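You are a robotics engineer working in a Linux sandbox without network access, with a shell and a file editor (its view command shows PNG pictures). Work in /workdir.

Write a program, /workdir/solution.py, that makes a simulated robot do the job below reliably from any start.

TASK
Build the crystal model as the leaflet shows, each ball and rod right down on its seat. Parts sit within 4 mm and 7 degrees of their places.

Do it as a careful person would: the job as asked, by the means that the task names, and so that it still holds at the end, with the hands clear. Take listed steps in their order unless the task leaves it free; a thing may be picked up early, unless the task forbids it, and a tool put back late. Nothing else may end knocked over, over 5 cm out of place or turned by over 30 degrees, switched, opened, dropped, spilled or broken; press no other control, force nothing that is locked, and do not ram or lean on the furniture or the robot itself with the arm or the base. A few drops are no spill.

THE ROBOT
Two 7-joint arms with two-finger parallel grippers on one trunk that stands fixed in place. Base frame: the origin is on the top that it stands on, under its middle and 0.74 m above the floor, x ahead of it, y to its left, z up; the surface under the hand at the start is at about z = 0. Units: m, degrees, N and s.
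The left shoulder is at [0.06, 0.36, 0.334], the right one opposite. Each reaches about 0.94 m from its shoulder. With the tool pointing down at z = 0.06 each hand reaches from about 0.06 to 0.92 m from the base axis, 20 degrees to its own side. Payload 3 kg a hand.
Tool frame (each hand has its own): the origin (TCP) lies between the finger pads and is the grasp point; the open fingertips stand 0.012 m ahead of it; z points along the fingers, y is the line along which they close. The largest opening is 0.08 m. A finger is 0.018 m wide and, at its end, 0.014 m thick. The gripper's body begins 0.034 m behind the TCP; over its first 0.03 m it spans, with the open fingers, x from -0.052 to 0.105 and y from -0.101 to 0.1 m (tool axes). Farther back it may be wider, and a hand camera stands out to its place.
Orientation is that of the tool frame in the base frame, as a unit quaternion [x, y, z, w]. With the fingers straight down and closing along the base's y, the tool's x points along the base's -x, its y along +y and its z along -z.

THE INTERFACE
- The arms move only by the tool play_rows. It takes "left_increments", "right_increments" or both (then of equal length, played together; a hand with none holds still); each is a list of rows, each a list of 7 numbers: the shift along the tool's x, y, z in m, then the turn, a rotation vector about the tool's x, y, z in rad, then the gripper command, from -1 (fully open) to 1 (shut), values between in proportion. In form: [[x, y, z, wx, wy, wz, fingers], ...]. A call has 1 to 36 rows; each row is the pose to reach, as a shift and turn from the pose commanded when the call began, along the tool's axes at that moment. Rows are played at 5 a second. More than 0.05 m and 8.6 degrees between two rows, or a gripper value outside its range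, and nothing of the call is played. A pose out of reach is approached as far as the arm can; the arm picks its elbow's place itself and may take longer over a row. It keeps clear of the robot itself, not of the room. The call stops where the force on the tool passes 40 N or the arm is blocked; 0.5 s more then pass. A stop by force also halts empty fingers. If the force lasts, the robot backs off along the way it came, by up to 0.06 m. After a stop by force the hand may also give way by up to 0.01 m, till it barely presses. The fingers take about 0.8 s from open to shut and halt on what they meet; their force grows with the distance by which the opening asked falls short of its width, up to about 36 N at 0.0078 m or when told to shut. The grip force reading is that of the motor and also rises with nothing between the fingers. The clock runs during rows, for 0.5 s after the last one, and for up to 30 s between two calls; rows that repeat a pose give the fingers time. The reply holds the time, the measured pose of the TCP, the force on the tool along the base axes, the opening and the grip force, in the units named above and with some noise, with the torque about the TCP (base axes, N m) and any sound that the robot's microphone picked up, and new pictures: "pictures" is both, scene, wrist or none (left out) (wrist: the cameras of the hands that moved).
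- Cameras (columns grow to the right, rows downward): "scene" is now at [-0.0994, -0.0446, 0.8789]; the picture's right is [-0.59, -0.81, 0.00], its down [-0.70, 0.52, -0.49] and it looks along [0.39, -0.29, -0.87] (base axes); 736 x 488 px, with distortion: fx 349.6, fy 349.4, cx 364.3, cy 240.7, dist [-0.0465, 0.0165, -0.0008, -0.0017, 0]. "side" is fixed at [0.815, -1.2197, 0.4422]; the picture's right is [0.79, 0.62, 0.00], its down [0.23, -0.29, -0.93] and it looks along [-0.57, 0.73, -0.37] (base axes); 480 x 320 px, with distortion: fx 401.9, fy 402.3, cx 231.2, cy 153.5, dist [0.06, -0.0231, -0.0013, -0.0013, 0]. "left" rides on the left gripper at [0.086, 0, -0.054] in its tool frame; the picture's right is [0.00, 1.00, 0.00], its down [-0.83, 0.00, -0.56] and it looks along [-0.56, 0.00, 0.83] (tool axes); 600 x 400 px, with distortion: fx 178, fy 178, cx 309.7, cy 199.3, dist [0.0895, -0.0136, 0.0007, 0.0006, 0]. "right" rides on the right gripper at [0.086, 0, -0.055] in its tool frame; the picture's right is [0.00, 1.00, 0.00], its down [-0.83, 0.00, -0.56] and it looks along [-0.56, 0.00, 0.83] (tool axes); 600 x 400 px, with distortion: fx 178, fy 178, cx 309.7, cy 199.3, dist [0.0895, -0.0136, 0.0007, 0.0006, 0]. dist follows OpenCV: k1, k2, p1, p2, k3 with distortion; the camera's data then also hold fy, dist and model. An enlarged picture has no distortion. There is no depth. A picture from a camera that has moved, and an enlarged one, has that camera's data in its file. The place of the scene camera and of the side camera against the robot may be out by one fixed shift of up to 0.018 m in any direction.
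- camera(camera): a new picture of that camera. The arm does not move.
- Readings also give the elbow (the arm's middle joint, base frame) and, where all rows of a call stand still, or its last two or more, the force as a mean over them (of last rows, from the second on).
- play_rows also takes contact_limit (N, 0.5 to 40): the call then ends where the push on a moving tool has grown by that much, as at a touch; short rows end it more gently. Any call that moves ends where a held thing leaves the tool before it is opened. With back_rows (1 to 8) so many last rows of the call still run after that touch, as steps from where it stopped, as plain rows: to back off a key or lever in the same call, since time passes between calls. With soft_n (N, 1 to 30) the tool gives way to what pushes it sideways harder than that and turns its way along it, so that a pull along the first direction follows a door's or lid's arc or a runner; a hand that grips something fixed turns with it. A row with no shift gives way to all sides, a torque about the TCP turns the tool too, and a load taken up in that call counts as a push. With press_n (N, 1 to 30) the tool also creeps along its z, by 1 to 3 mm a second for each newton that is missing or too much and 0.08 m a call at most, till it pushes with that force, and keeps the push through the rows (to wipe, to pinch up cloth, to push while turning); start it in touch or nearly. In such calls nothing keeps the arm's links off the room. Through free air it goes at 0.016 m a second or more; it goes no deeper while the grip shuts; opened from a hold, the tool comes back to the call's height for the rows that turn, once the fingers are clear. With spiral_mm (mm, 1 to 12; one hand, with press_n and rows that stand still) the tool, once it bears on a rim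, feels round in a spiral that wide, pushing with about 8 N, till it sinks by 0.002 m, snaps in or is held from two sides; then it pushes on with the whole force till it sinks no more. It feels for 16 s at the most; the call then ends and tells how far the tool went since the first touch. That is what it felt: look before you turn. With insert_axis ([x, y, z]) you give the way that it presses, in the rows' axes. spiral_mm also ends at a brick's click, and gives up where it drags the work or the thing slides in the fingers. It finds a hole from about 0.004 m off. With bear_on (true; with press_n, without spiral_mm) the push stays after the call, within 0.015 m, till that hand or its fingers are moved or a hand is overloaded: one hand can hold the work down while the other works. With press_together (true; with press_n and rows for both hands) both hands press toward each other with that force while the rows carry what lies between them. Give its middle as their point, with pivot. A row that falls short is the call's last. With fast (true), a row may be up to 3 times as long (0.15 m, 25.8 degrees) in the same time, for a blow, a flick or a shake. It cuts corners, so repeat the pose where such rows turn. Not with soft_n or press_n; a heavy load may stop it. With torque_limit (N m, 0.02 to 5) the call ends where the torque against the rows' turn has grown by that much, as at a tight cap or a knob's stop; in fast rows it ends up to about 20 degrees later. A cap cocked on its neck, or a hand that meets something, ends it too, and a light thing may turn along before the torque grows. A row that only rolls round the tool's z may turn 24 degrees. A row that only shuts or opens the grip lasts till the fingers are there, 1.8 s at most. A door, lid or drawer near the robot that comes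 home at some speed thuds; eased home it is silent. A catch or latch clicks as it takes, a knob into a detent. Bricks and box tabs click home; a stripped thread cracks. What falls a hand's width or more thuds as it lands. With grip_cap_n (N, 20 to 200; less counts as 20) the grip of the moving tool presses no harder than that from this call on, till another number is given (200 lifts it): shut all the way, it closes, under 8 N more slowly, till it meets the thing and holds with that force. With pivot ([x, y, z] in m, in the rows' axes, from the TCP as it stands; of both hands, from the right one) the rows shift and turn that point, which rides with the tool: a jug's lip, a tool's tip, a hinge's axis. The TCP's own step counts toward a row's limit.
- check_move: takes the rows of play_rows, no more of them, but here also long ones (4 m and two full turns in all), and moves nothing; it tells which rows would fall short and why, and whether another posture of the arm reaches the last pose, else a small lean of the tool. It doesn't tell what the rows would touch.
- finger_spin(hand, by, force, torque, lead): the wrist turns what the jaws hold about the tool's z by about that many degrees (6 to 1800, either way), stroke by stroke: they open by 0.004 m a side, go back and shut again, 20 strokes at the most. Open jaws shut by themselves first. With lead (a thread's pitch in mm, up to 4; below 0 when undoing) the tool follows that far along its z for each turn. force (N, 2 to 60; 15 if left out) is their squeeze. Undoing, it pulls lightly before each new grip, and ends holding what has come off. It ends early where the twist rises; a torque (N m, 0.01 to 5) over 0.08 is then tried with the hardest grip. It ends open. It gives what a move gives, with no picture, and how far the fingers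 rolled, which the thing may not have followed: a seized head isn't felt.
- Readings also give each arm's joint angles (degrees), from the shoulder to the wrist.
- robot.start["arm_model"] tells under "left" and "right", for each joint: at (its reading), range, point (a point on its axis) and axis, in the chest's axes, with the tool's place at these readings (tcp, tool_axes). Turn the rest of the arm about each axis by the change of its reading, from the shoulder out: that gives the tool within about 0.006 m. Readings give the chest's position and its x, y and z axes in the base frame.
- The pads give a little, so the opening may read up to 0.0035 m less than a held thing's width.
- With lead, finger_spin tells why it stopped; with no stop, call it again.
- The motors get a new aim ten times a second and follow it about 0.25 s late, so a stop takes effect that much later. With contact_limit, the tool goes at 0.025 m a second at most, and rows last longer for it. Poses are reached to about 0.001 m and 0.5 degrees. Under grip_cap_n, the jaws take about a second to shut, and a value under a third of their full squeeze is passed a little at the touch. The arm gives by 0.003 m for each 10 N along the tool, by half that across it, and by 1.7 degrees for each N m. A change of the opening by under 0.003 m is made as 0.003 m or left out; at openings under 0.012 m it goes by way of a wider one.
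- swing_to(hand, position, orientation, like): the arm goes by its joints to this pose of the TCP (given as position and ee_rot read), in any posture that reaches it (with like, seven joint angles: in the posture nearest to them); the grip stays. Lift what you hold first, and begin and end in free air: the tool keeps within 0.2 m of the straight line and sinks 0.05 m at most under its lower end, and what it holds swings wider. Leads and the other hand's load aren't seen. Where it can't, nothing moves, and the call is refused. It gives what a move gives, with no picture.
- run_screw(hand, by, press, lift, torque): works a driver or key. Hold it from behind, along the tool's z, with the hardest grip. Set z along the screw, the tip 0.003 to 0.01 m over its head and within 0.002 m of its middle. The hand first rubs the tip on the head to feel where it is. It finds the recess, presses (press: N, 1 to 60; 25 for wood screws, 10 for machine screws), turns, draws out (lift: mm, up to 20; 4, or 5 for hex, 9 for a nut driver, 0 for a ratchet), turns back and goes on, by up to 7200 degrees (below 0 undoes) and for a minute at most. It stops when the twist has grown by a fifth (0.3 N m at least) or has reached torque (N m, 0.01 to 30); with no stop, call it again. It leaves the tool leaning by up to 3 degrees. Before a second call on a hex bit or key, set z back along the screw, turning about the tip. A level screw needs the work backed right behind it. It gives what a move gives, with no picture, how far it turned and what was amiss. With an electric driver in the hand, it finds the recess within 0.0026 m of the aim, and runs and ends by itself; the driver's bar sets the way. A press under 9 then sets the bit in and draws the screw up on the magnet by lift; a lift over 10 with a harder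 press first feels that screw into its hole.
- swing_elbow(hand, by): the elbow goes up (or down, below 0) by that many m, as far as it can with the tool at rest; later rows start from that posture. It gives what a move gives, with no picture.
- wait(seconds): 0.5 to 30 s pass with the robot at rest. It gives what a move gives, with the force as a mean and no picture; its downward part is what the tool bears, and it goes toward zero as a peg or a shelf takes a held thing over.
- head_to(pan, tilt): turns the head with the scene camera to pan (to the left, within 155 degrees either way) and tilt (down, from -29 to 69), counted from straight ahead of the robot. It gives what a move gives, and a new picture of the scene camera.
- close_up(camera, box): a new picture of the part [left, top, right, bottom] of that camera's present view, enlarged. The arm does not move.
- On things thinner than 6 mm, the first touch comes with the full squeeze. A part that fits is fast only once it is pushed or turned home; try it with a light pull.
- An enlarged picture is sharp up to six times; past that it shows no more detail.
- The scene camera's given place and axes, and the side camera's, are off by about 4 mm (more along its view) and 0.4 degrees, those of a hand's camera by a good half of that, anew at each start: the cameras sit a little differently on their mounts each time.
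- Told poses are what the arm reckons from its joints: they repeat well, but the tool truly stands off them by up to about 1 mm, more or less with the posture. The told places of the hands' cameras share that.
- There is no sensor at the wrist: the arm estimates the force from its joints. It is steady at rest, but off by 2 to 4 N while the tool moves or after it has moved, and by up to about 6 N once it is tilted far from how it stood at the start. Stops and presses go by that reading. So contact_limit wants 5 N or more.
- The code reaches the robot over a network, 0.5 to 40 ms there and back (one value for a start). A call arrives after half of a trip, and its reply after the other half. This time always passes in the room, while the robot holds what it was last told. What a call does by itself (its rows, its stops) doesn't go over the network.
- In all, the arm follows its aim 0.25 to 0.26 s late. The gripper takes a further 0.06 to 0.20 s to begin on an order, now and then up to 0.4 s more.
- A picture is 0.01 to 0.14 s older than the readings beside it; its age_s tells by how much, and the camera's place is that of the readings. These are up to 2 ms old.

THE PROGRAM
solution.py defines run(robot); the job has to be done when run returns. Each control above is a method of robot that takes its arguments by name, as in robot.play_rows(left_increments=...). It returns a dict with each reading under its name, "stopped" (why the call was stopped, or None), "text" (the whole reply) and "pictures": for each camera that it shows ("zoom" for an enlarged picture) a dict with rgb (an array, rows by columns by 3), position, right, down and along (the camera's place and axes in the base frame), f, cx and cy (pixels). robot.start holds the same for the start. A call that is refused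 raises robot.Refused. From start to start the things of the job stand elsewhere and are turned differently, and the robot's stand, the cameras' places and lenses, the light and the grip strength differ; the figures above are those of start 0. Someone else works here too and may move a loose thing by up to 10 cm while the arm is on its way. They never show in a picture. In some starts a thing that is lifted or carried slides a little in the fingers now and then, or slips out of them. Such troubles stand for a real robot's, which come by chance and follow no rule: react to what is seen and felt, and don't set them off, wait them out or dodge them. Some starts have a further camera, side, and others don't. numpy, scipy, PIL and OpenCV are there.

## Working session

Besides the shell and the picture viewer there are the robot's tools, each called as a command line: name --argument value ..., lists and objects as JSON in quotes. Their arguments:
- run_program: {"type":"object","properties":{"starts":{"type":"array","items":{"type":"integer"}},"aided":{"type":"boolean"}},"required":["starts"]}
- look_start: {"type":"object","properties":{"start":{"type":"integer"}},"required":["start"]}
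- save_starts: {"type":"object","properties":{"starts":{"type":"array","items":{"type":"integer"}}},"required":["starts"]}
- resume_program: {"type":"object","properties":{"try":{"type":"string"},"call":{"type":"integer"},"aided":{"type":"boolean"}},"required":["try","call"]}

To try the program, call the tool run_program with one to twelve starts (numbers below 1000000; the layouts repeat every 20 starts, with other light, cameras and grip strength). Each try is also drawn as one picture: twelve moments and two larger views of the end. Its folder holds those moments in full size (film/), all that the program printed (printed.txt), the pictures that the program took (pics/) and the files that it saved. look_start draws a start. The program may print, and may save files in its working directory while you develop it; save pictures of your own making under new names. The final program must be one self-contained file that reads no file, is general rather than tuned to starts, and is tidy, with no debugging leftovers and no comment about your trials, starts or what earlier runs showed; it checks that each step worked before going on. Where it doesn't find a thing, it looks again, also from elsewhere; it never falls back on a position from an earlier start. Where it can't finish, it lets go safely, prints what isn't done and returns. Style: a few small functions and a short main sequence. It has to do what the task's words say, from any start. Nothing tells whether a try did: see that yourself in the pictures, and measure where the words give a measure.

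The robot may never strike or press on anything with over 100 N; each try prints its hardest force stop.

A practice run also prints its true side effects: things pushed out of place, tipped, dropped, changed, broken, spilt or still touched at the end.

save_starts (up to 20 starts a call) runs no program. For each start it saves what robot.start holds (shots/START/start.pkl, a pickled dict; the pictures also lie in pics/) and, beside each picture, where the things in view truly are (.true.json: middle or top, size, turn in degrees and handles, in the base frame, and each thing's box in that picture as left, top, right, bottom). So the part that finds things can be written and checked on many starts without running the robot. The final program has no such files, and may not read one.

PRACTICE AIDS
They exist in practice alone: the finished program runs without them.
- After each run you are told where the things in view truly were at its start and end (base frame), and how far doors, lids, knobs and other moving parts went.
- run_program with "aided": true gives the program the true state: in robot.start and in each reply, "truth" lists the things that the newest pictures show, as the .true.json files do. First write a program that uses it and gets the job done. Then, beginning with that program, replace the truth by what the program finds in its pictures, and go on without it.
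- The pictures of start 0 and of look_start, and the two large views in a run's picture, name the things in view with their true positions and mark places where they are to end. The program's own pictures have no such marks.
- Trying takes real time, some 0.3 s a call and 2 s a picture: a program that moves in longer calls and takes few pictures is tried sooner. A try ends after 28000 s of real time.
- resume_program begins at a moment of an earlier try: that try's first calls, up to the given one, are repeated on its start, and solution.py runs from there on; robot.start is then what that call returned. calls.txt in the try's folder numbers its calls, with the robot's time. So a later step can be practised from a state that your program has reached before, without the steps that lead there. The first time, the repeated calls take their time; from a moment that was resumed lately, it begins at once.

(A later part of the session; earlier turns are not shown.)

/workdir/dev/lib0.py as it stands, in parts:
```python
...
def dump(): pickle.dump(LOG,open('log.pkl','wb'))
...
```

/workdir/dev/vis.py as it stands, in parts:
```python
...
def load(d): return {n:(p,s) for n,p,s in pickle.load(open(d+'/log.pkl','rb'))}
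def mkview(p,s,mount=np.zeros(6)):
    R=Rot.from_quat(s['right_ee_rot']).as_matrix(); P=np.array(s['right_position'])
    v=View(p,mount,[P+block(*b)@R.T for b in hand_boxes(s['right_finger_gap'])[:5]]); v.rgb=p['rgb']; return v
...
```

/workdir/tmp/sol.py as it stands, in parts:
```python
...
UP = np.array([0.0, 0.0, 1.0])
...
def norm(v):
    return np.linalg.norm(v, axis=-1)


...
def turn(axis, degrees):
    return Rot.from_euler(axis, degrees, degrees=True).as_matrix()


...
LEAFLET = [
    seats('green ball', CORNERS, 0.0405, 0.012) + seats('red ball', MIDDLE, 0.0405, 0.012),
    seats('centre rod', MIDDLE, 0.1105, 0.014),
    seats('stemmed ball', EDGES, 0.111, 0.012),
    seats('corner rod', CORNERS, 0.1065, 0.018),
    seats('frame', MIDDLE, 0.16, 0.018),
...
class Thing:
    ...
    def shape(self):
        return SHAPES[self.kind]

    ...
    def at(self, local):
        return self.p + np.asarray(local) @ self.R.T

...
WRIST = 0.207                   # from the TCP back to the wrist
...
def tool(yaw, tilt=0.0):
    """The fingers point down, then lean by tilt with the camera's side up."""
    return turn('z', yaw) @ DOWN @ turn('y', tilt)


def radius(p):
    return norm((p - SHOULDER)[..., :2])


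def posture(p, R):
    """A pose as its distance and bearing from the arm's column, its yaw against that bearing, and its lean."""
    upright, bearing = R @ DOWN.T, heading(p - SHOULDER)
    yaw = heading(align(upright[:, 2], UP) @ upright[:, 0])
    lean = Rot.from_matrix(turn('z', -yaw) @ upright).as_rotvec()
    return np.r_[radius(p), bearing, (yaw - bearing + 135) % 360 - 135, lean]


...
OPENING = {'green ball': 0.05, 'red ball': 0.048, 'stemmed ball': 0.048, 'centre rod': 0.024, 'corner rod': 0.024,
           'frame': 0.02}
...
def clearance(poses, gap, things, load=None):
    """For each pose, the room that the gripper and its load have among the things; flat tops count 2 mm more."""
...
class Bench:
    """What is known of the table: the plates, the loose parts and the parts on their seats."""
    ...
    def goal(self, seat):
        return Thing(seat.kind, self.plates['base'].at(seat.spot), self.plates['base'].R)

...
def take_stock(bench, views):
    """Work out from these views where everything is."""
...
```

```bash
cd /workdir; cat > tmp/t10.py <<'EOF'
import sys; sys.path.insert(0,'dev')
from vis import *
MS=pickle.load(open('tmp/ms.pkl','rb'))
class A:
    def held(s): return []
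out={}
for k in map(int,sys.argv[2:]):
    L=load(f'sv/{k}'); m=MS[k]
    views=[mkview(*L[n],m) for n in ('s0','s1','s2','o0','o1','w1')]
    b=Bench(A()); take_stock(b,views)
    out[k]=[(t.kind,t.p,t.R) for t in b.things]
pickle.dump(out,open(sys.argv[1],'wb'))
EOF
python3 -c "import sys; sys.path.insert(0,'dev'); import vis"
(OMP_NUM_THREADS=1 python3 tmp/t10.py tmp/sc0.pkl 0 1 2 3 4 5 6 7 8 9 & sleep 2; OMP_NUM_THREADS=1 python3 tmp/t10.py tmp/sc1.pkl 10 11 12 13 14 15 16 17 18 19; wait)
cat > tmp/t11.py <<'EOF'
import sys; sys.path.insert(0,'dev')
from vis import *
SC={**pickle.load(open('tmp/sc0.pkl','rb')),**pickle.load(open('tmp/sc1.pkl','rb'))}
def bench_of(k):
    T=[Thing(*x) for x in SC[k]]; b=Bench(None)
    b.plates={t.kind:t for t in T if t.shape.box is not None}; b.loose=[t for t in T if t.shape.box is None]; return b
if __name__=='__main__':
  for k in map(int,sys.argv[1:]):
    b=bench_of(k)
    for step in LEAFLET[:4]:
        for n,seat in enumerate(sorted(step,key=lambda s:radius(b.goal(s).p))):
            g=b.goal(seat); part=min([t for t in b.loose if t.kind==seat.kind],key=lambda t:norm(t.p-g.p)); b.loose.remove(part)
            if n<2 and radius(g.p)<0.25:
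                line=f'{k} {seat.kind} r={radius(g.p):.3f}'
                for rolls in ((0,),(-20,-10,0,10,20)):
                    C=[(yaw,tilt,roll) for yaw in range(-180,180,5) for tilt in range(-64,72,4) for roll in rolls]
                    dep=0.003 if seat.kind!='green ball' else 0.008
                    P=[(g.at([0,0,g.shape.hold])-dep*R[:,2],R) for R in (tool(y,t)@turn('x',r) for y,t,r in C)]
                    w=np.array([radius(p-WRIST*R[:,2]) for p,R in P]); yr=np.array([posture(*p)[2] for p in P])
                    for wl in (0.262,0.25):
                        I=np.where((w>wl)&(yr>-98)&(yr<178))[0]
                        room=np.concatenate([np.min([clearance([(P[i][0]+l*UP,P[i][1]) for i in J],OPENING[seat.kind],b.things) for l in (0,.02,.05)],axis=0) for J in np.array_split(I,len(I)//300+1)])
                        i=I[room.argmax()]; line+=f' | {room.max()*1e3:.0f}mm n={np.sum(room>.004)} y{yr[i]:.0f} t{C[i][1]} r{C[i][2]} w{w[i]:.3f}'
                print(line,flush=True)
            b.built[seat]=g
EOF
(OMP_NUM_THREADS=1 python3 tmp/t11.py 7 3 0 > tmp/o1 & sleep 2; OMP_NUM_THREADS=1 python3 tmp/t11.py 19 15 5 >tmp/o2; wait); cat tmp/o1 tmp/o2
```

```text
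7 green ball r=0.211 | 11mm n=13 y-14 t48 r0 w0.368 | 11mm n=17 y-14 t48 r0 w0.368 | 11mm n=70 y-14 t48 r0 w0.368 | 11mm n=88 y-14 t48 r0 w0.368
7 stemmed ball r=0.248 | 10mm n=17 y11 t12 r0 w0.291 | 10mm n=22 y11 t12 r0 w0.291 | 15mm n=104 y-92 t8 r20 w0.319 | 15mm n=132 y-92 t8 r20 w0.319
7 corner rod r=0.211 | 31mm n=220 y6 t16 r0 w0.269 | 32mm n=268 y1 t12 r0 w0.255 | 37mm n=1337 y69 t44 r20 w0.265 | 38mm n=1612 y68 t40 r20 w0.255
3 green ball r=0.154 | 12mm n=63 y-19 t32 r0 w0.264 | 13mm n=79 y-19 t28 r0 w0.251 | 12mm n=168 y-19 t32 r0 w0.264 | 13mm n=215 y-19 t28 r0 w0.251
3 green ball r=0.241 | 14mm n=203 y19 t20 r0 w0.312 | 14mm n=225 y-97 t-16 r0 w0.254 | 14mm n=716 y19 t20 r0 w0.312 | 14mm n=763 y-97 t-16 r0 w0.254
3 centre rod r=0.247 | 84mm n=898 y-24 t8 r0 w0.274 | 84mm n=1029 y-30 t4 r0 w0.260 | 84mm n=4893 y-24 t8 r0 w0.274 | 84mm n=5310 y-30 t4 r0 w0.260
3 stemmed ball r=0.190 | 2mm n=0 y-93 t68 r0 w0.262 | 2mm n=0 y-93 t60 r0 w0.254 | 19mm n=107 y-86 t16 r20 w0.268 | 19mm n=149 y-86 t16 r20 w0.268
3 stemmed ball r=0.221 | 29mm n=59 y64 t24 r0 w0.269 | 29mm n=84 y64 t24 r0 w0.269 | 31mm n=590 y-41 t-4 r20 w0.264 | 32mm n=726 y-42 t-8 r20 w0.257
3 corner rod r=0.154 | 22mm n=71 y1 t32 r0 w0.265 | 27mm n=107 y6 t28 r0 w0.252 | 26mm n=379 y-9 t28 r20 w0.265 | 30mm n=585 y8 t28 r10 w0.251
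3 corner rod r=0.241 | 32mm n=416 y54 t12 r0 w0.269 | 32mm n=498 y54 t12 r0 w0.269 | 37mm n=2420 y88 t4 r-20 w0.313 | 37mm n=2597 y88 t4 r-20 w0.313
0 green ball r=0.141 | 12mm n=94 y-22 t36 r0 w0.262 | 12mm n=120 y-22 t32 r0 w0.250 | 12mm n=267 y-22 t36 r0 w0.262 | 12mm n=353 y-22 t32 r0 w0.250
0 red ball r=0.240 | 10mm n=495 y-40 t8 r0 w0.263 | 11mm n=590 y-45 t4 r0 w0.250 | 10mm n=606 y-40 t8 r0 w0.263 | 11mm n=736 y-45 t4 r0 w0.250
0 centre rod r=0.240 | 84mm n=853 y-40 t8 r0 w0.263 | 84mm n=972 y-45 t4 r0 w0.250 | 84mm n=4730 y-40 t8 r0 w0.263 | 84mm n=5160 y-45 t4 r0 w0.250
0 stemmed ball r=0.191 | 23mm n=138 y-75 t44 r0 w0.267 | 25mm n=158 y-80 t40 r0 w0.251 | 32mm n=863 y85 t-32 r-20 w0.268 | 35mm n=989 y80 t-32 r-20 w0.261
0 stemmed ball r=0.202 | 20mm n=120 y54 t68 r0 w0.352 | 20mm n=133 y54 t68 r0 w0.352 | 42mm n=828 y-76 t-32 r20 w0.264 | 42mm n=961 y-76 t-32 r20 w0.264
0 corner rod r=0.141 | 14mm n=32 y-33 t40 r0 w0.265 | 20mm n=62 y-33 t36 r0 w0.254 | 19mm n=170 y10 t36 r10 w0.262 | 22mm n=316 y7 t32 r20 w0.255
19 green ball r=0.142 | 12mm n=81 y-12 t36 r0 w0.266 | 12mm n=99 y-7 t32 r0 w0.255 | 12mm n=217 y-12 t36 r0 w0.266 | 12mm n=273 y-7 t32 r0 w0.255
19 red ball r=0.239 | 10mm n=493 y-42 t8 r0 w0.262 | 11mm n=582 y-42 t4 r0 w0.251 | 10mm n=602 y-42 t8 r0 w0.262 | 11mm n=726 y-42 t4 r0 w0.251
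19 centre rod r=0.239 | 84mm n=850 y-37 t8 r0 w0.263 | 84mm n=963 y-32 t4 r0 w0.252 | 84mm n=4702 y-37 t8 r0 w0.263 | 84mm n=5104 y-32 t4 r0 w0.252
19 stemmed ball r=0.190 | 10mm n=15 y39 t68 r0 w0.361 | 10mm n=20 y39 t68 r0 w0.361 | 31mm n=289 y-82 t-36 r20 w0.264 | 32mm n=406 y-81 t-32 r20 w0.261
19 stemmed ball r=0.203 | 19mm n=180 y-51 t24 r0 w0.265 | 20mm n=207 y-56 t20 r0 w0.251 | 30mm n=1100 y102 t-28 r-10 w0.270 | 30mm n=1210 y102 t-28 r-10 w0.270
19 corner rod r=0.142 | 18mm n=33 y168 t-36 r0 w0.263 | 20mm n=59 y168 t-32 r0 w0.251 | 21mm n=186 y-10 t36 r-10 w0.263 | 24mm n=319 y-10 t32 r-10 w0.251
19 corner rod r=0.249 | 38mm n=648 y74 t56 r0 w0.339 | 38mm n=758 y74 t56 r0 w0.339 | 40mm n=3570 y-16 t-4 r20 w0.264 | 40mm n=3893 y-16 t-4 r20 w0.264
15 green ball r=0.163 | 12mm n=67 y-36 t32 r0 w0.263 | 13mm n=84 y-36 t28 r0 w0.251 | 12mm n=190 y-36 t32 r0 w0.263 | 13mm n=245 y-36 t28 r0 w0.251
15 green ball r=0.224 | 15mm n=256 y6 t12 r0 w0.268 | 15mm n=286 y11 t8 r0 w0.253 | 15mm n=927 y6 t12 r0 w0.268 | 15mm n=1077 y11 t8 r0 w0.253
15 centre rod r=0.247 | 84mm n=921 y-52 t8 r0 w0.266 | 84mm n=1058 y-77 t4 r0 w0.251 | 84mm n=4972 y-52 t8 r0 w0.266 | 84mm n=5390 y-77 t4 r0 w0.251
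15 stemmed ball r=0.183 | 11mm n=36 y-69 t44 r0 w0.271 | 11mm n=42 y-69 t44 r0 w0.271 | 17mm n=233 y-91 t44 r20 w0.274 | 21mm n=303 y-97 t40 r20 w0.261
15 stemmed ball r=0.233 | 21mm n=121 y81 t28 r0 w0.266 | 27mm n=164 y-94 t-24 r0 w0.253 | 34mm n=1041 y-93 t-24 r20 w0.314 | 34mm n=1158 y-93 t-24 r20 w0.314
15 corner rod r=0.163 | 27mm n=111 y62 t44 r0 w0.264 | 28mm n=153 y62 t40 r0 w0.255 | 34mm n=645 y51 t48 r20 w0.269 | 37mm n=902 y50 t44 r20 w0.259
15 corner rod r=0.224 | 32mm n=450 y46 t16 r0 w0.267 | 32mm n=515 y46 t12 r0 w0.256 | 37mm n=2561 y77 t0 r-20 w0.294 | 37mm n=2848 y77 t0 r-20 w0.294
5 green ball r=0.186 | 13mm n=112 y-26 t24 r0 w0.268 | 14mm n=126 y-26 t20 r0 w0.255 | 13mm n=356 y-26 t24 r0 w0.268 | 14mm n=418 y-26 t20 r0 w0.255
5 stemmed ball r=0.220 | 9mm n=28 y7 t12 r0 w0.263 | 9mm n=39 y7 t12 r0 w0.263 | 22mm n=405 y-91 t20 r10 w0.262 | 24mm n=490 y-97 t12 r10 w0.254
5 corner rod r=0.186 | 30mm n=166 y4 t24 r0 w0.272 | 31mm n=217 y4 t20 r0 w0.258 | 34mm n=984 y2 t20 r20 w0.265 | 35mm n=1313 y62 t44 r20 w0.259
```

```bash
cd /workdir; wc -l src/*.py; cat src/a_shapes.py src/b_vision.py
```

```text
  218 src/a_shapes.py
  185 src/b_vision.py
  142 src/c_find.py
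  142 src/d_arm.py
  125 src/e_plan.py
  282 src/f_job.py
 1094 total
"""Build the barium titanate model of the leaflet with the right arm and its hand camera.

Every thing is a known shape whose pose is fitted to its outline in enlarged pictures. The same shapes serve to
choose grips and ways that touch nothing else. Units are m, degrees and N; poses are in the robot's base frame.
"""
import itertools
from dataclasses import dataclass, field

import cv2
import numpy as np
from scipy.spatial.transform import Rotation as Rot

UP = np.array([0.0, 0.0, 1.0])


# ---------------------------------------------------------------- geometry

def norm(v):
    return np.linalg.norm(v, axis=-1)


def unit(v):
    return v / np.maximum(norm(v), 1e-12)[..., None]


def turn(axis, degrees):
    return Rot.from_euler(axis, degrees, degrees=True).as_matrix()


def angle(a, b):
    return np.degrees(np.arctan2(norm(np.cross(a, b)), np.sum(a * b, axis=-1)))


def heading(v):
    return np.degrees(np.arctan2(v[1], v[0]))


def align(a, b):
    """The smallest rotation that takes direction a to direction b."""
    return Rot.from_rotvec(unit(np.cross(a, b) + [1e-9, 0, 0]) * np.radians(angle(a, b))).as_matrix()


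def directions(step):
    """Directions about that many degrees apart, all round."""
    k = np.arange(int(41253 / step ** 2)) + 0.5
    z = 1 - 2 * k / len(k)
    return np.vstack([UP, np.c_[np.sqrt(1 - z * z) * np.cos(2.39996 * k), np.sqrt(1 - z * z) * np.sin(2.39996 * k), z]])


def spokes(ways, n):
    """n directions square to each of these ways."""
    first = unit(np.cross(ways, [0.3, 0.9, 0.1]))
    return np.stack([np.cos(a) * first + np.sin(a) * np.cross(ways, first) for a in np.arange(n) * 2 * np.pi / n], -2)


def lathe(profile, at=(0, 0), n=24):
    a = np.linspace(0, 2 * np.pi, n, endpoint=False)
    return np.vstack([np.c_[at[0] + r * np.cos(a), at[1] + r * np.sin(a), np.full(n, z)] for r, z in profile])


def globe(r, half):
    latitude = np.linspace(-1, 1, 25) * np.arcsin(half / r)
    return lathe(zip(r * np.cos(latitude), r * np.sin(latitude)), n=48)


def block(low, high):
    return np.array(list(itertools.product(*zip(low, high))), float)


def beads(a, b, r, step=0.006):
    """A row of spheres (x, y, z, radius) from a to b."""
    n = int(norm(np.subtract(b, a)) / step) + 2
    return np.c_[np.linspace(a, b, n), np.full(n, r)]


# ---------------------------------------------------------------- the kit

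@dataclass
class Shape:
    solids: list                # convex point clouds, each with its tone
    marks: list                 # flat figures, each with its tone and the way it faces along z
    beads: np.ndarray           # spheres that fill it, to keep clear of
    width: float = 0.0          # between the fingers
    foot: float = 0.0           # from its origin down to the end that goes onto the seat
    hold: float = 0.0           # from its origin up to where it is gripped
    colour: str = ''
    radius: float = 0.0         # of its ball
    stems: tuple = ()           # spans along z of bare shaft
    box: np.ndarray = None      # the low and high corner of a slab


def bored_ball(colour, r):
    mouths = [(lathe([(0.0038, s * 0.0155)]), 'dark', s) for s in (1, -1)]
    return Shape([(globe(r, 0.0165), colour)], mouths, np.array([[0, 0, 0, r]]), 2 * r, 0.0165, 0, colour, r)


def rod(low, high, tips, colour='', r=0.0, hold=0.0):
    """A shaft from low to high with thinner tips of the given lengths, and maybe a ball at its origin."""
    solids = [(lathe([(0.005, low), (0.005, high)]), 'metal')]
    for end, tip in zip((low, high), (-tips[0], tips[1])):
        if tip:
            profile = [(0.0035, end), (0.0035, end + tip - np.sign(tip) * 0.001), (0.0025, end + tip)]
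            solids.append((lathe(profile), 'metal'))
    filling = beads([0, 0, low - tips[0] + 0.005], [0, 0, high + tips[1] - 0.005], 0.005)
    if r:
        solids.append((globe(r, r), colour))
        filling = np.vstack([filling, [0, 0, 0, r]])
    stems = [(a, b) for a, b in ((low, -r), (r, high)) if b - a > 0.02]
    return Shape(solids, [], filling, 0.01 if hold else 2 * r, tips[0] - low, hold, colour, r, stems)


def slab(x, y, top, tone, holes=(), solids=(), filling=()):
    rim = np.array([(-x, -y, top), (x, -y, top), (x, y, top), (-x, y, top)])
    marks = [(rim, tone, 1)] + [(lathe([(0.004, top)], at), 'dark', 1) for at in holes]
    filling = np.vstack([beads(rim[i - 1], rim[i], -0.002, 0.012) for i in range(4)] + list(filling))
    return Shape(list(solids), marks, filling, box=np.array([(-x, -y, 0), (x, y, top)]))


def base_plate():
    pegs = [lathe([(0.0035, 0.024), (0.0035, 0.035), (0.0025, 0.036)], at) for at in CORNERS + MIDDLE]
    collars = [lathe([(0.0075, BASE_TOP), (0.0075, 0.024)], at) for at in CORNERS + MIDDLE]
    return slab(0.1, 0.1, BASE_TOP, 'light', EDGES, [(cloud, 'metal') for cloud in pegs + collars],
                [[[*at, z, 0.005] for at in CORNERS + MIDDLE for z in (0.025, 0.031)]])


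def square_frame():
    ends = [(CORNERS[i - 1], CORNERS[i]) for i in range(4)]
    bars = [block([*np.minimum(a, b) - 0.004, -0.004], [*np.maximum(a, b) + 0.004, 0.004]) for a, b in ends]
    eyes = [lathe([(0.0095, -0.004), (0.0095, 0.004)], at) for at in CORNERS]
    filling = [beads([*a, 0], [*b, 0], 0.0055) for a, b in ends] + [[[*at, 0, 0.01] for at in CORNERS]]
    return Shape([(cloud, 'dark') for cloud in bars + eyes], [], np.vstack(filling), 0.008, 0.004)


CORNERS = [(0.07, 0.07), (-0.07, 0.07), (-0.07, -0.07), (0.07, -0.07)]
EDGES = [(0.07, 0), (0, 0.07), (-0.07, 0), (0, -0.07)]
MIDDLE = [(0, 0)]
RACK_HOLES = [(x, y) for x in (-0.06, 0.06) for y in (-0.09, -0.03, 0.03, 0.09)] + MIDDLE
RACK_TOP, TRAY_TOP, BASE_TOP, RAIL_TOP = 0.025, 0.008, 0.022, 0.017
SHAPES = {
    'green ball': bored_ball('green', 0.019),
    'red ball': bored_ball('red', 0.018),
    'stemmed ball': rod(-0.089, 0, (0.012, 0), 'red', 0.018),
    'centre rod': rod(-0.0535, 0.0535, (0.014, 0.014), 'blue', 0.013, hold=0.041),
    'corner rod': rod(-0.0495, 0.0495, (0.018, 0.018), hold=0.039),
    'frame': square_frame(),
    'base': base_plate(),
    'rack': slab(0.09, 0.12, RACK_TOP, 'light', RACK_HOLES),
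    'tray': slab(0.145, 0.135, TRAY_TOP, 'wood',
                 filling=[beads((-0.14, y, 0.012), (0.02, y, 0.012), 0.003) for y in (-0.045, 0.045)]),
    'leaflet': slab(0.14, 0.3, 0.1, 'light'),
}


@dataclass(frozen=True)
class Seat:
    kind: str
    spot: tuple                 # of the seated part's origin, in the axes of the plate
    depth: float                # how far the part sinks from its first touch


def seats(kind, spots, z, depth):
    return [Seat(kind, (*at, z), depth) for at in spots]


LEAFLET = [
    seats('green ball', CORNERS, 0.0405, 0.012) + seats('red ball', MIDDLE, 0.0405, 0.012),
    seats('centre rod', MIDDLE, 0.1105, 0.014),
    seats('stemmed ball', EDGES, 0.111, 0.012),
    seats('corner rod', CORNERS, 0.1065, 0.018),
    seats('frame', MIDDLE, 0.16, 0.018),
    seats('green ball', CORNERS, 0.1805, 0.01) + seats('red ball', MIDDLE, 0.1805, 0.014),
]


@dataclass(eq=False)
class Thing:
    kind: str
    p: np.ndarray
    R: np.ndarray = field(default_factory=lambda: np.eye(3))

    @property
    def shape(self):
        return SHAPES[self.kind]

    @property
    def axis(self):
        return self.R[:, 2]

    def at(self, local):
        return self.p + np.asarray(local) @ self.R.T

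    def local(self, points):
        return (points - self.p) @ self.R

    def beads(self):
        return np.c_[self.at(self.shape.beads[:, :3]), self.shape.beads[:, 3]]

    def moved(self, p, R=np.eye(3)):
        """The same thing, carried along by a frame at p with axes R."""
        return Thing(self.kind, p + R @ self.p, R @ self.R)

    def copy(self):
        return self.moved(np.zeros(3))

    def seen_from(self, p, R):
        return Thing(self.kind, (self.p - p) @ R, R.T @ self.R)


def hand_boxes(gap):
    """The gripper in its own axes, as pairs of low and high corners; the fingers come first."""
    w = gap / 2
    fingers = [((-0.009, w, -0.008), (0.009, w + 0.014, 0.012)), ((-0.011, w, -0.034), (0.011, w + 0.027, -0.008))]
    fingers += [((a[0], -b[1], a[2]), (b[0], -a[1], b[2])) for a, b in fingers]
    return np.array(fingers + [
        ((-0.023, -0.103, -0.05), (0.023, 0.103, -0.034)), ((-0.027, -0.103, -0.07), (0.027, 0.103, -0.05)),
        ((-0.032, -0.103, -0.115), (0.032, 0.103, -0.07)), ((-0.053, -0.017, -0.086), (-0.029, 0.017, -0.043)),
        ((0.074, -0.014, -0.083), (0.11, 0.014, -0.047)), ((0.03, -0.01, -0.098), (0.08, 0.01, -0.066)),
        ((-0.045, -0.09, -0.165), (0.045, 0.045, -0.105)), ((-0.06, -0.06, -0.29), (0.06, 0.06, -0.165))])


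# ---------------------------------------------------------------- pictures

# Weights of log red, green and blue that give more on a surface of that tone than beside it.
TINTS = {'green': (-0.5, 1, -0.5), 'red': (1, -1, 0), 'blue': (-0.5, -0.5, 1), 'wood': (1, -0.5, -0.5),
         'light': (1, 0, 0), 'dark': (-0.4, -0.4, -0.2), 'metal': (0, 0, 0)}
CHROMA = {'green': (-0.6, -0.42), 'red': (1.0, -0.08), 'blue': (-0.35, 0.53)}      # log red/green, log blue/green


class View:
    """An undistorted picture. mount corrects the camera's told place: a shift and a turn in its own axes."""

    def __init__(self, picture, mount, fingers=()):
        soft = cv2.GaussianBlur(picture['rgb'].astype('f4'), (0, 0), 0.8)
        self.root, self.log = np.sqrt(soft), np.log(soft + 4)
        self.size = np.array(soft.shape[1::-1])
        self.f, self.centre = picture['f'], np.array([picture['cx'], picture['cy']])
        self.told = np.array(picture['position']), np.array([picture[k] for k in ('right', 'down', 'along')]).T
        self.fingers = fingers
        self.remount(mount)

    def remount(self, mount):
        self.p = self.told[0] + self.told[1] @ mount[:3]
        self.R = self.told[1] @ Rot.from_rotvec(mount[3:]).as_matrix()

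    def project(self, points):
        q = (points - self.p) @ self.R
        depth = np.maximum(q[..., 2], 0.005)
        return self.centre + self.f * q[..., :2] / depth[..., None], depth

    def rays(self, uv):
        return unit(np.c_[(uv - self.centre) / self.f, np.ones(len(uv))]) @ self.R.T

    def shows(self, uv, margin=3):
        return np.all((uv >= margin) & (uv <= self.size - 1 - margin), axis=-1)

    def tint(self, tone):
        return self.log @ np.float32(TINTS[tone])

    def patches(self, colour):
        chroma = self.log[..., ::2] - self.log[..., 1:2] + [0, 0.08]
        a, b = np.array(CHROMA[colour]) / norm(np.array(CHROMA[colour])) ** 2
        return (chroma @ [a, b] - 0.6 * np.abs(chroma @ [-b, a]) > 0.48).astype('u1')

    def sample(self, image, uv):
        flat = uv.reshape(-1, 2).astype('f4')
        grid = np.resize(flat, (len(flat) // 1000 + 1, 1000, 2))
        values = cv2.remap(image, grid, None, cv2.INTER_LINEAR, borderMode=cv2.BORDER_REPLICATE)
        return values.reshape(-1, *image.shape[2:])[:len(flat)].reshape(uv.shape[:-1] + image.shape[2:])

    def hull(self, cloud):
        """The corners of a convex cloud's outline, in space and in the picture."""
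        uv = self.project(cloud)[0]
        corners = cv2.convexHull(uv.astype('f4'), returnPoints=False).ravel()
        return cloud[corners], uv[corners]

    def cover(self, things):
        """A test of which points of a thing show in the picture, with these things and the fingers in the way."""
        nearest, owner = np.full(self.size[::-1], 9.0, 'f4'), np.full(self.size[::-1], -2, 'f4')
        clouds = [(i, t.at(cloud)) for i, t in enumerate(things) for cloud, _ in t.shape.solids]
        clouds = [(self.project(c)[1].min(), i, c) for i, c in clouds + [(-2, cloud) for cloud in self.fingers]]
        for depth, i, cloud in sorted((c for c in clouds if c[0] > 0.01), key=lambda c: -c[0]):
            corners = np.round(self.hull(cloud)[1]).astype('i4')
            for image, value in ((nearest, float(depth)), (owner, i)):
                cv2.polylines(cv2.fillConvexPoly(image, corners, value), [corners], True, value, 4)
        slabs = [t for t in things if t.kind in ('base', 'rack')]

        def seen(thing, points):
            uv, depth = self.project(points)
            u, v = np.moveaxis(np.clip(np.round(uv), 0, self.size - 1).astype(int), -1, 0)
            own = owner[v, u] == (things.index(thing) if thing in things else -1)
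            clear = self.shows(uv) & (own | (nearest[v, u] > depth))
            for slab in slabs:
                eye, q, (x, y, top) = slab.local(self.p), slab.local(points), slab.shape.box[1]
                crossing = eye + (q - eye) * (eye[2] - top) / np.maximum(eye[2] - q[..., 2:], 1e-6)
                clear &= (q[..., 2] > top - 0.001) | np.any(np.abs(crossing[..., :2]) > (x, y), axis=-1)
            return clear

        return seen

    def contrast(self, uv, normal, span=1.2):
        """How plainly an edge across the normal shows at each point, from 0 to 1."""
        along = normal[..., ::-1] * [1, -1]
        across, beside = (norm(self.sample(self.root, uv + span * d) - self.sample(self.root, uv - span * d))
                          for d in (normal, along))
        plain = np.maximum(across - beside, 0)
        return plain / (plain + 0.6)

    def edges(self, uv, normal, reach, tints):
        """How far along its normal the likeliest edge lies from each point, and its strength."""
        t = np.arange(-np.ceil(reach) - 1, np.ceil(reach) + 1.1, 0.5)
        lines = uv[:, None] + t[:, None] * normal[:, None]
        along = (normal[:, ::-1] * [1, -1])[:, None]
        profile = sum(self.sample(self.root, lines + k * along) for k in (-1.5, 0, 1.5)) / 3
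        slope = profile[:, 2:] - profile[:, :-2]
        strength = norm(slope) * (np.sum(slope / (profile[:, 1:-1] + 1) * tints[:, None], axis=2) <= 0)
        before, here, after = strength[:, :-2], strength[:, 1:-1], strength[:, 2:]
        merit = (here >= before) * (here > after) * here / (here + 0.8) * np.exp(-(t[2:-2] / reach) ** 2)
        best = np.arange(len(uv)), merit.argmax(axis=1)
        bend = np.maximum(2 * here[best] - before[best] - after[best], 1e-6)
        offset = t[2:-2][best[1]] + np.clip(0.25 * (after[best] - before[best]) / bend, -0.25, 0.25)
        return offset, here[best] * (merit[best] > 0)


def within(polygon, uv, margin=0.0):
    sides = unit(np.roll(polygon, -1, axis=0) - polygon)[:, ::-1] * [1, -1]
    return np.max(uv @ sides.T - np.sum(sides * polygon, axis=1), axis=1) < margin


def outline(view, thing, seen):
    """Rows for the visible points of a thing's outline and marks: place in space, normal in the picture, tone."""
    solids = [(view.hull(thing.at(cloud)), tone) for cloud, tone in thing.shape.solids]
    marks = [(view.hull(thing.at(cloud)), tone) for cloud, tone, side in thing.shape.marks
             if side * unit(view.p - thing.at(cloud[0])) @ thing.axis > 0.3 or thing.shape.box is not None]
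    rows = [np.zeros((0, 6))]
    for i, ((points, corners), tone) in enumerate(solids + marks):
        depth = view.project(points)[1]
        if depth.max() < 0.02 or np.any(corners.min(axis=0) > view.size) or np.any(corners.max(axis=0) < 0):
            continue
        sides = np.roll(points, -1, axis=0) - points
        ends = np.r_[0, np.cumsum(norm(sides))]
        s = np.linspace(0, ends[-1], int(np.clip(ends[-1] * view.f / depth.mean() / 4, 16, 300)), endpoint=False)
        k = np.searchsorted(ends, s, 'right') - 1
        P = points[k] + (s - ends[k])[:, None] * unit(sides)[k]
        uv, keep = view.project(P)[0], seen(thing, P)
        for j, ((_, other), _) in enumerate(solids):
            if j != i and (i < len(solids) or thing.shape.box is not None):
                keep &= ~within(other, uv, 1.0)
        normal = unit(view.project(P + 0.001 * unit(sides)[k])[0] - uv)[:, ::-1] * [1, -1]
        rows.append(np.c_[P, normal, np.full(len(P), list(TINTS).index(tone))][keep])
    return np.vstack(rows)


def edge_equations(view, things, seen, reach, near):
    """For each outline point: its edge's offset and the reach in pixels, a weight, and how motions shift it."""
    rows = np.vstack([outline(view, thing, seen) for thing in things])
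    if near is not None:
        rows = rows[norm(rows[:, :3] - near) < 0.026]
    if len(rows) < 8:
        return None
    P, normal, tones = rows[:, :3], rows[:, 3:5], np.eye(len(TINTS))[rows[:, 5].astype(int)]
    uv, depth = view.project(P)
    reach = max(1.5, reach * view.f / np.median(depth))
    offset, strength = view.edges(uv, normal, reach, tones @ list(TINTS.values()))
    slant = np.sum((uv - view.centre) * normal, axis=1) / view.f
    push = (np.c_[normal, -slant] * (view.f / depth)[:, None]) @ view.R.T
    effect = np.c_[push, np.cross(P - things[0].p, push), -push @ view.R, -np.cross(P - view.p, push) @ view.R,
                   tones * (view.f / depth)[:, None]]
    return offset, np.full(len(P), reach), np.clip((strength - 0.12) / 0.3, 0, 1), effect


def fit(things, views, scene, shift, twist, reach=0.003, axes=np.eye(3), mount=None, near=None):
    """Move things, as one body, onto their edges in the views; return the share of their outline that lies on one.

    shift (m) and twist (degrees) tell how far they may be off along and about the axes. A given mount is refined too.
    Where near is given, only the outline close to that point counts. The edges of each tone may all lie a little
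    inside or outside, as shiny rims do.
    """
    covers = [view.cover(scene) for view in views]
    spread = np.r_[np.ones(3) * shift, np.ones(3) * np.radians(twist),
                   np.repeat([0.0025, 0.004], 3) * (mount is not None), np.full(len(TINTS), 0.00015)]
    scale = np.diag(spread)
    scale[:6, :6] = np.kron(np.eye(2), axes) * spread[:6]
    total, share = 0 * spread, 0.0
    for width in np.geomspace(reach, 0.0004, 7):
        found = [e for e in (edge_equations(v, things, seen, width, near) for v, seen in zip(views, covers)) if e]
        if not found:
            return 0.0
        offset, pixels, weight, effect = (np.concatenate(column) for column in zip(*found))
        effect, step = effect @ scale, 0 * spread
        for _ in range(6):
            miss = offset - effect @ step
            w = weight / (1 + (miss / (0.35 * pixels)) ** 2) ** 2 * min(3.0, 400 * len(found) / len(offset))
            step = np.linalg.solve(effect.T * w @ effect + np.eye(len(step)), effect.T * w @ offset - total)
        total[:12], motion = total[:12] + step[:12], scale @ step
        pivot, R = things[0].p, Rot.from_rotvec(motion[3:6]).as_matrix()
        for thing in things:
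            thing.p, thing.R = pivot + motion[:3] + R @ (thing.p - pivot), R @ thing.R
        if mount is not None:
            mount += motion[6:12]
            for view in views:
                view.remount(mount)
        share = np.mean((weight > 0.3) & (np.abs(miss) < 0.6 * pixels))
    return share
```

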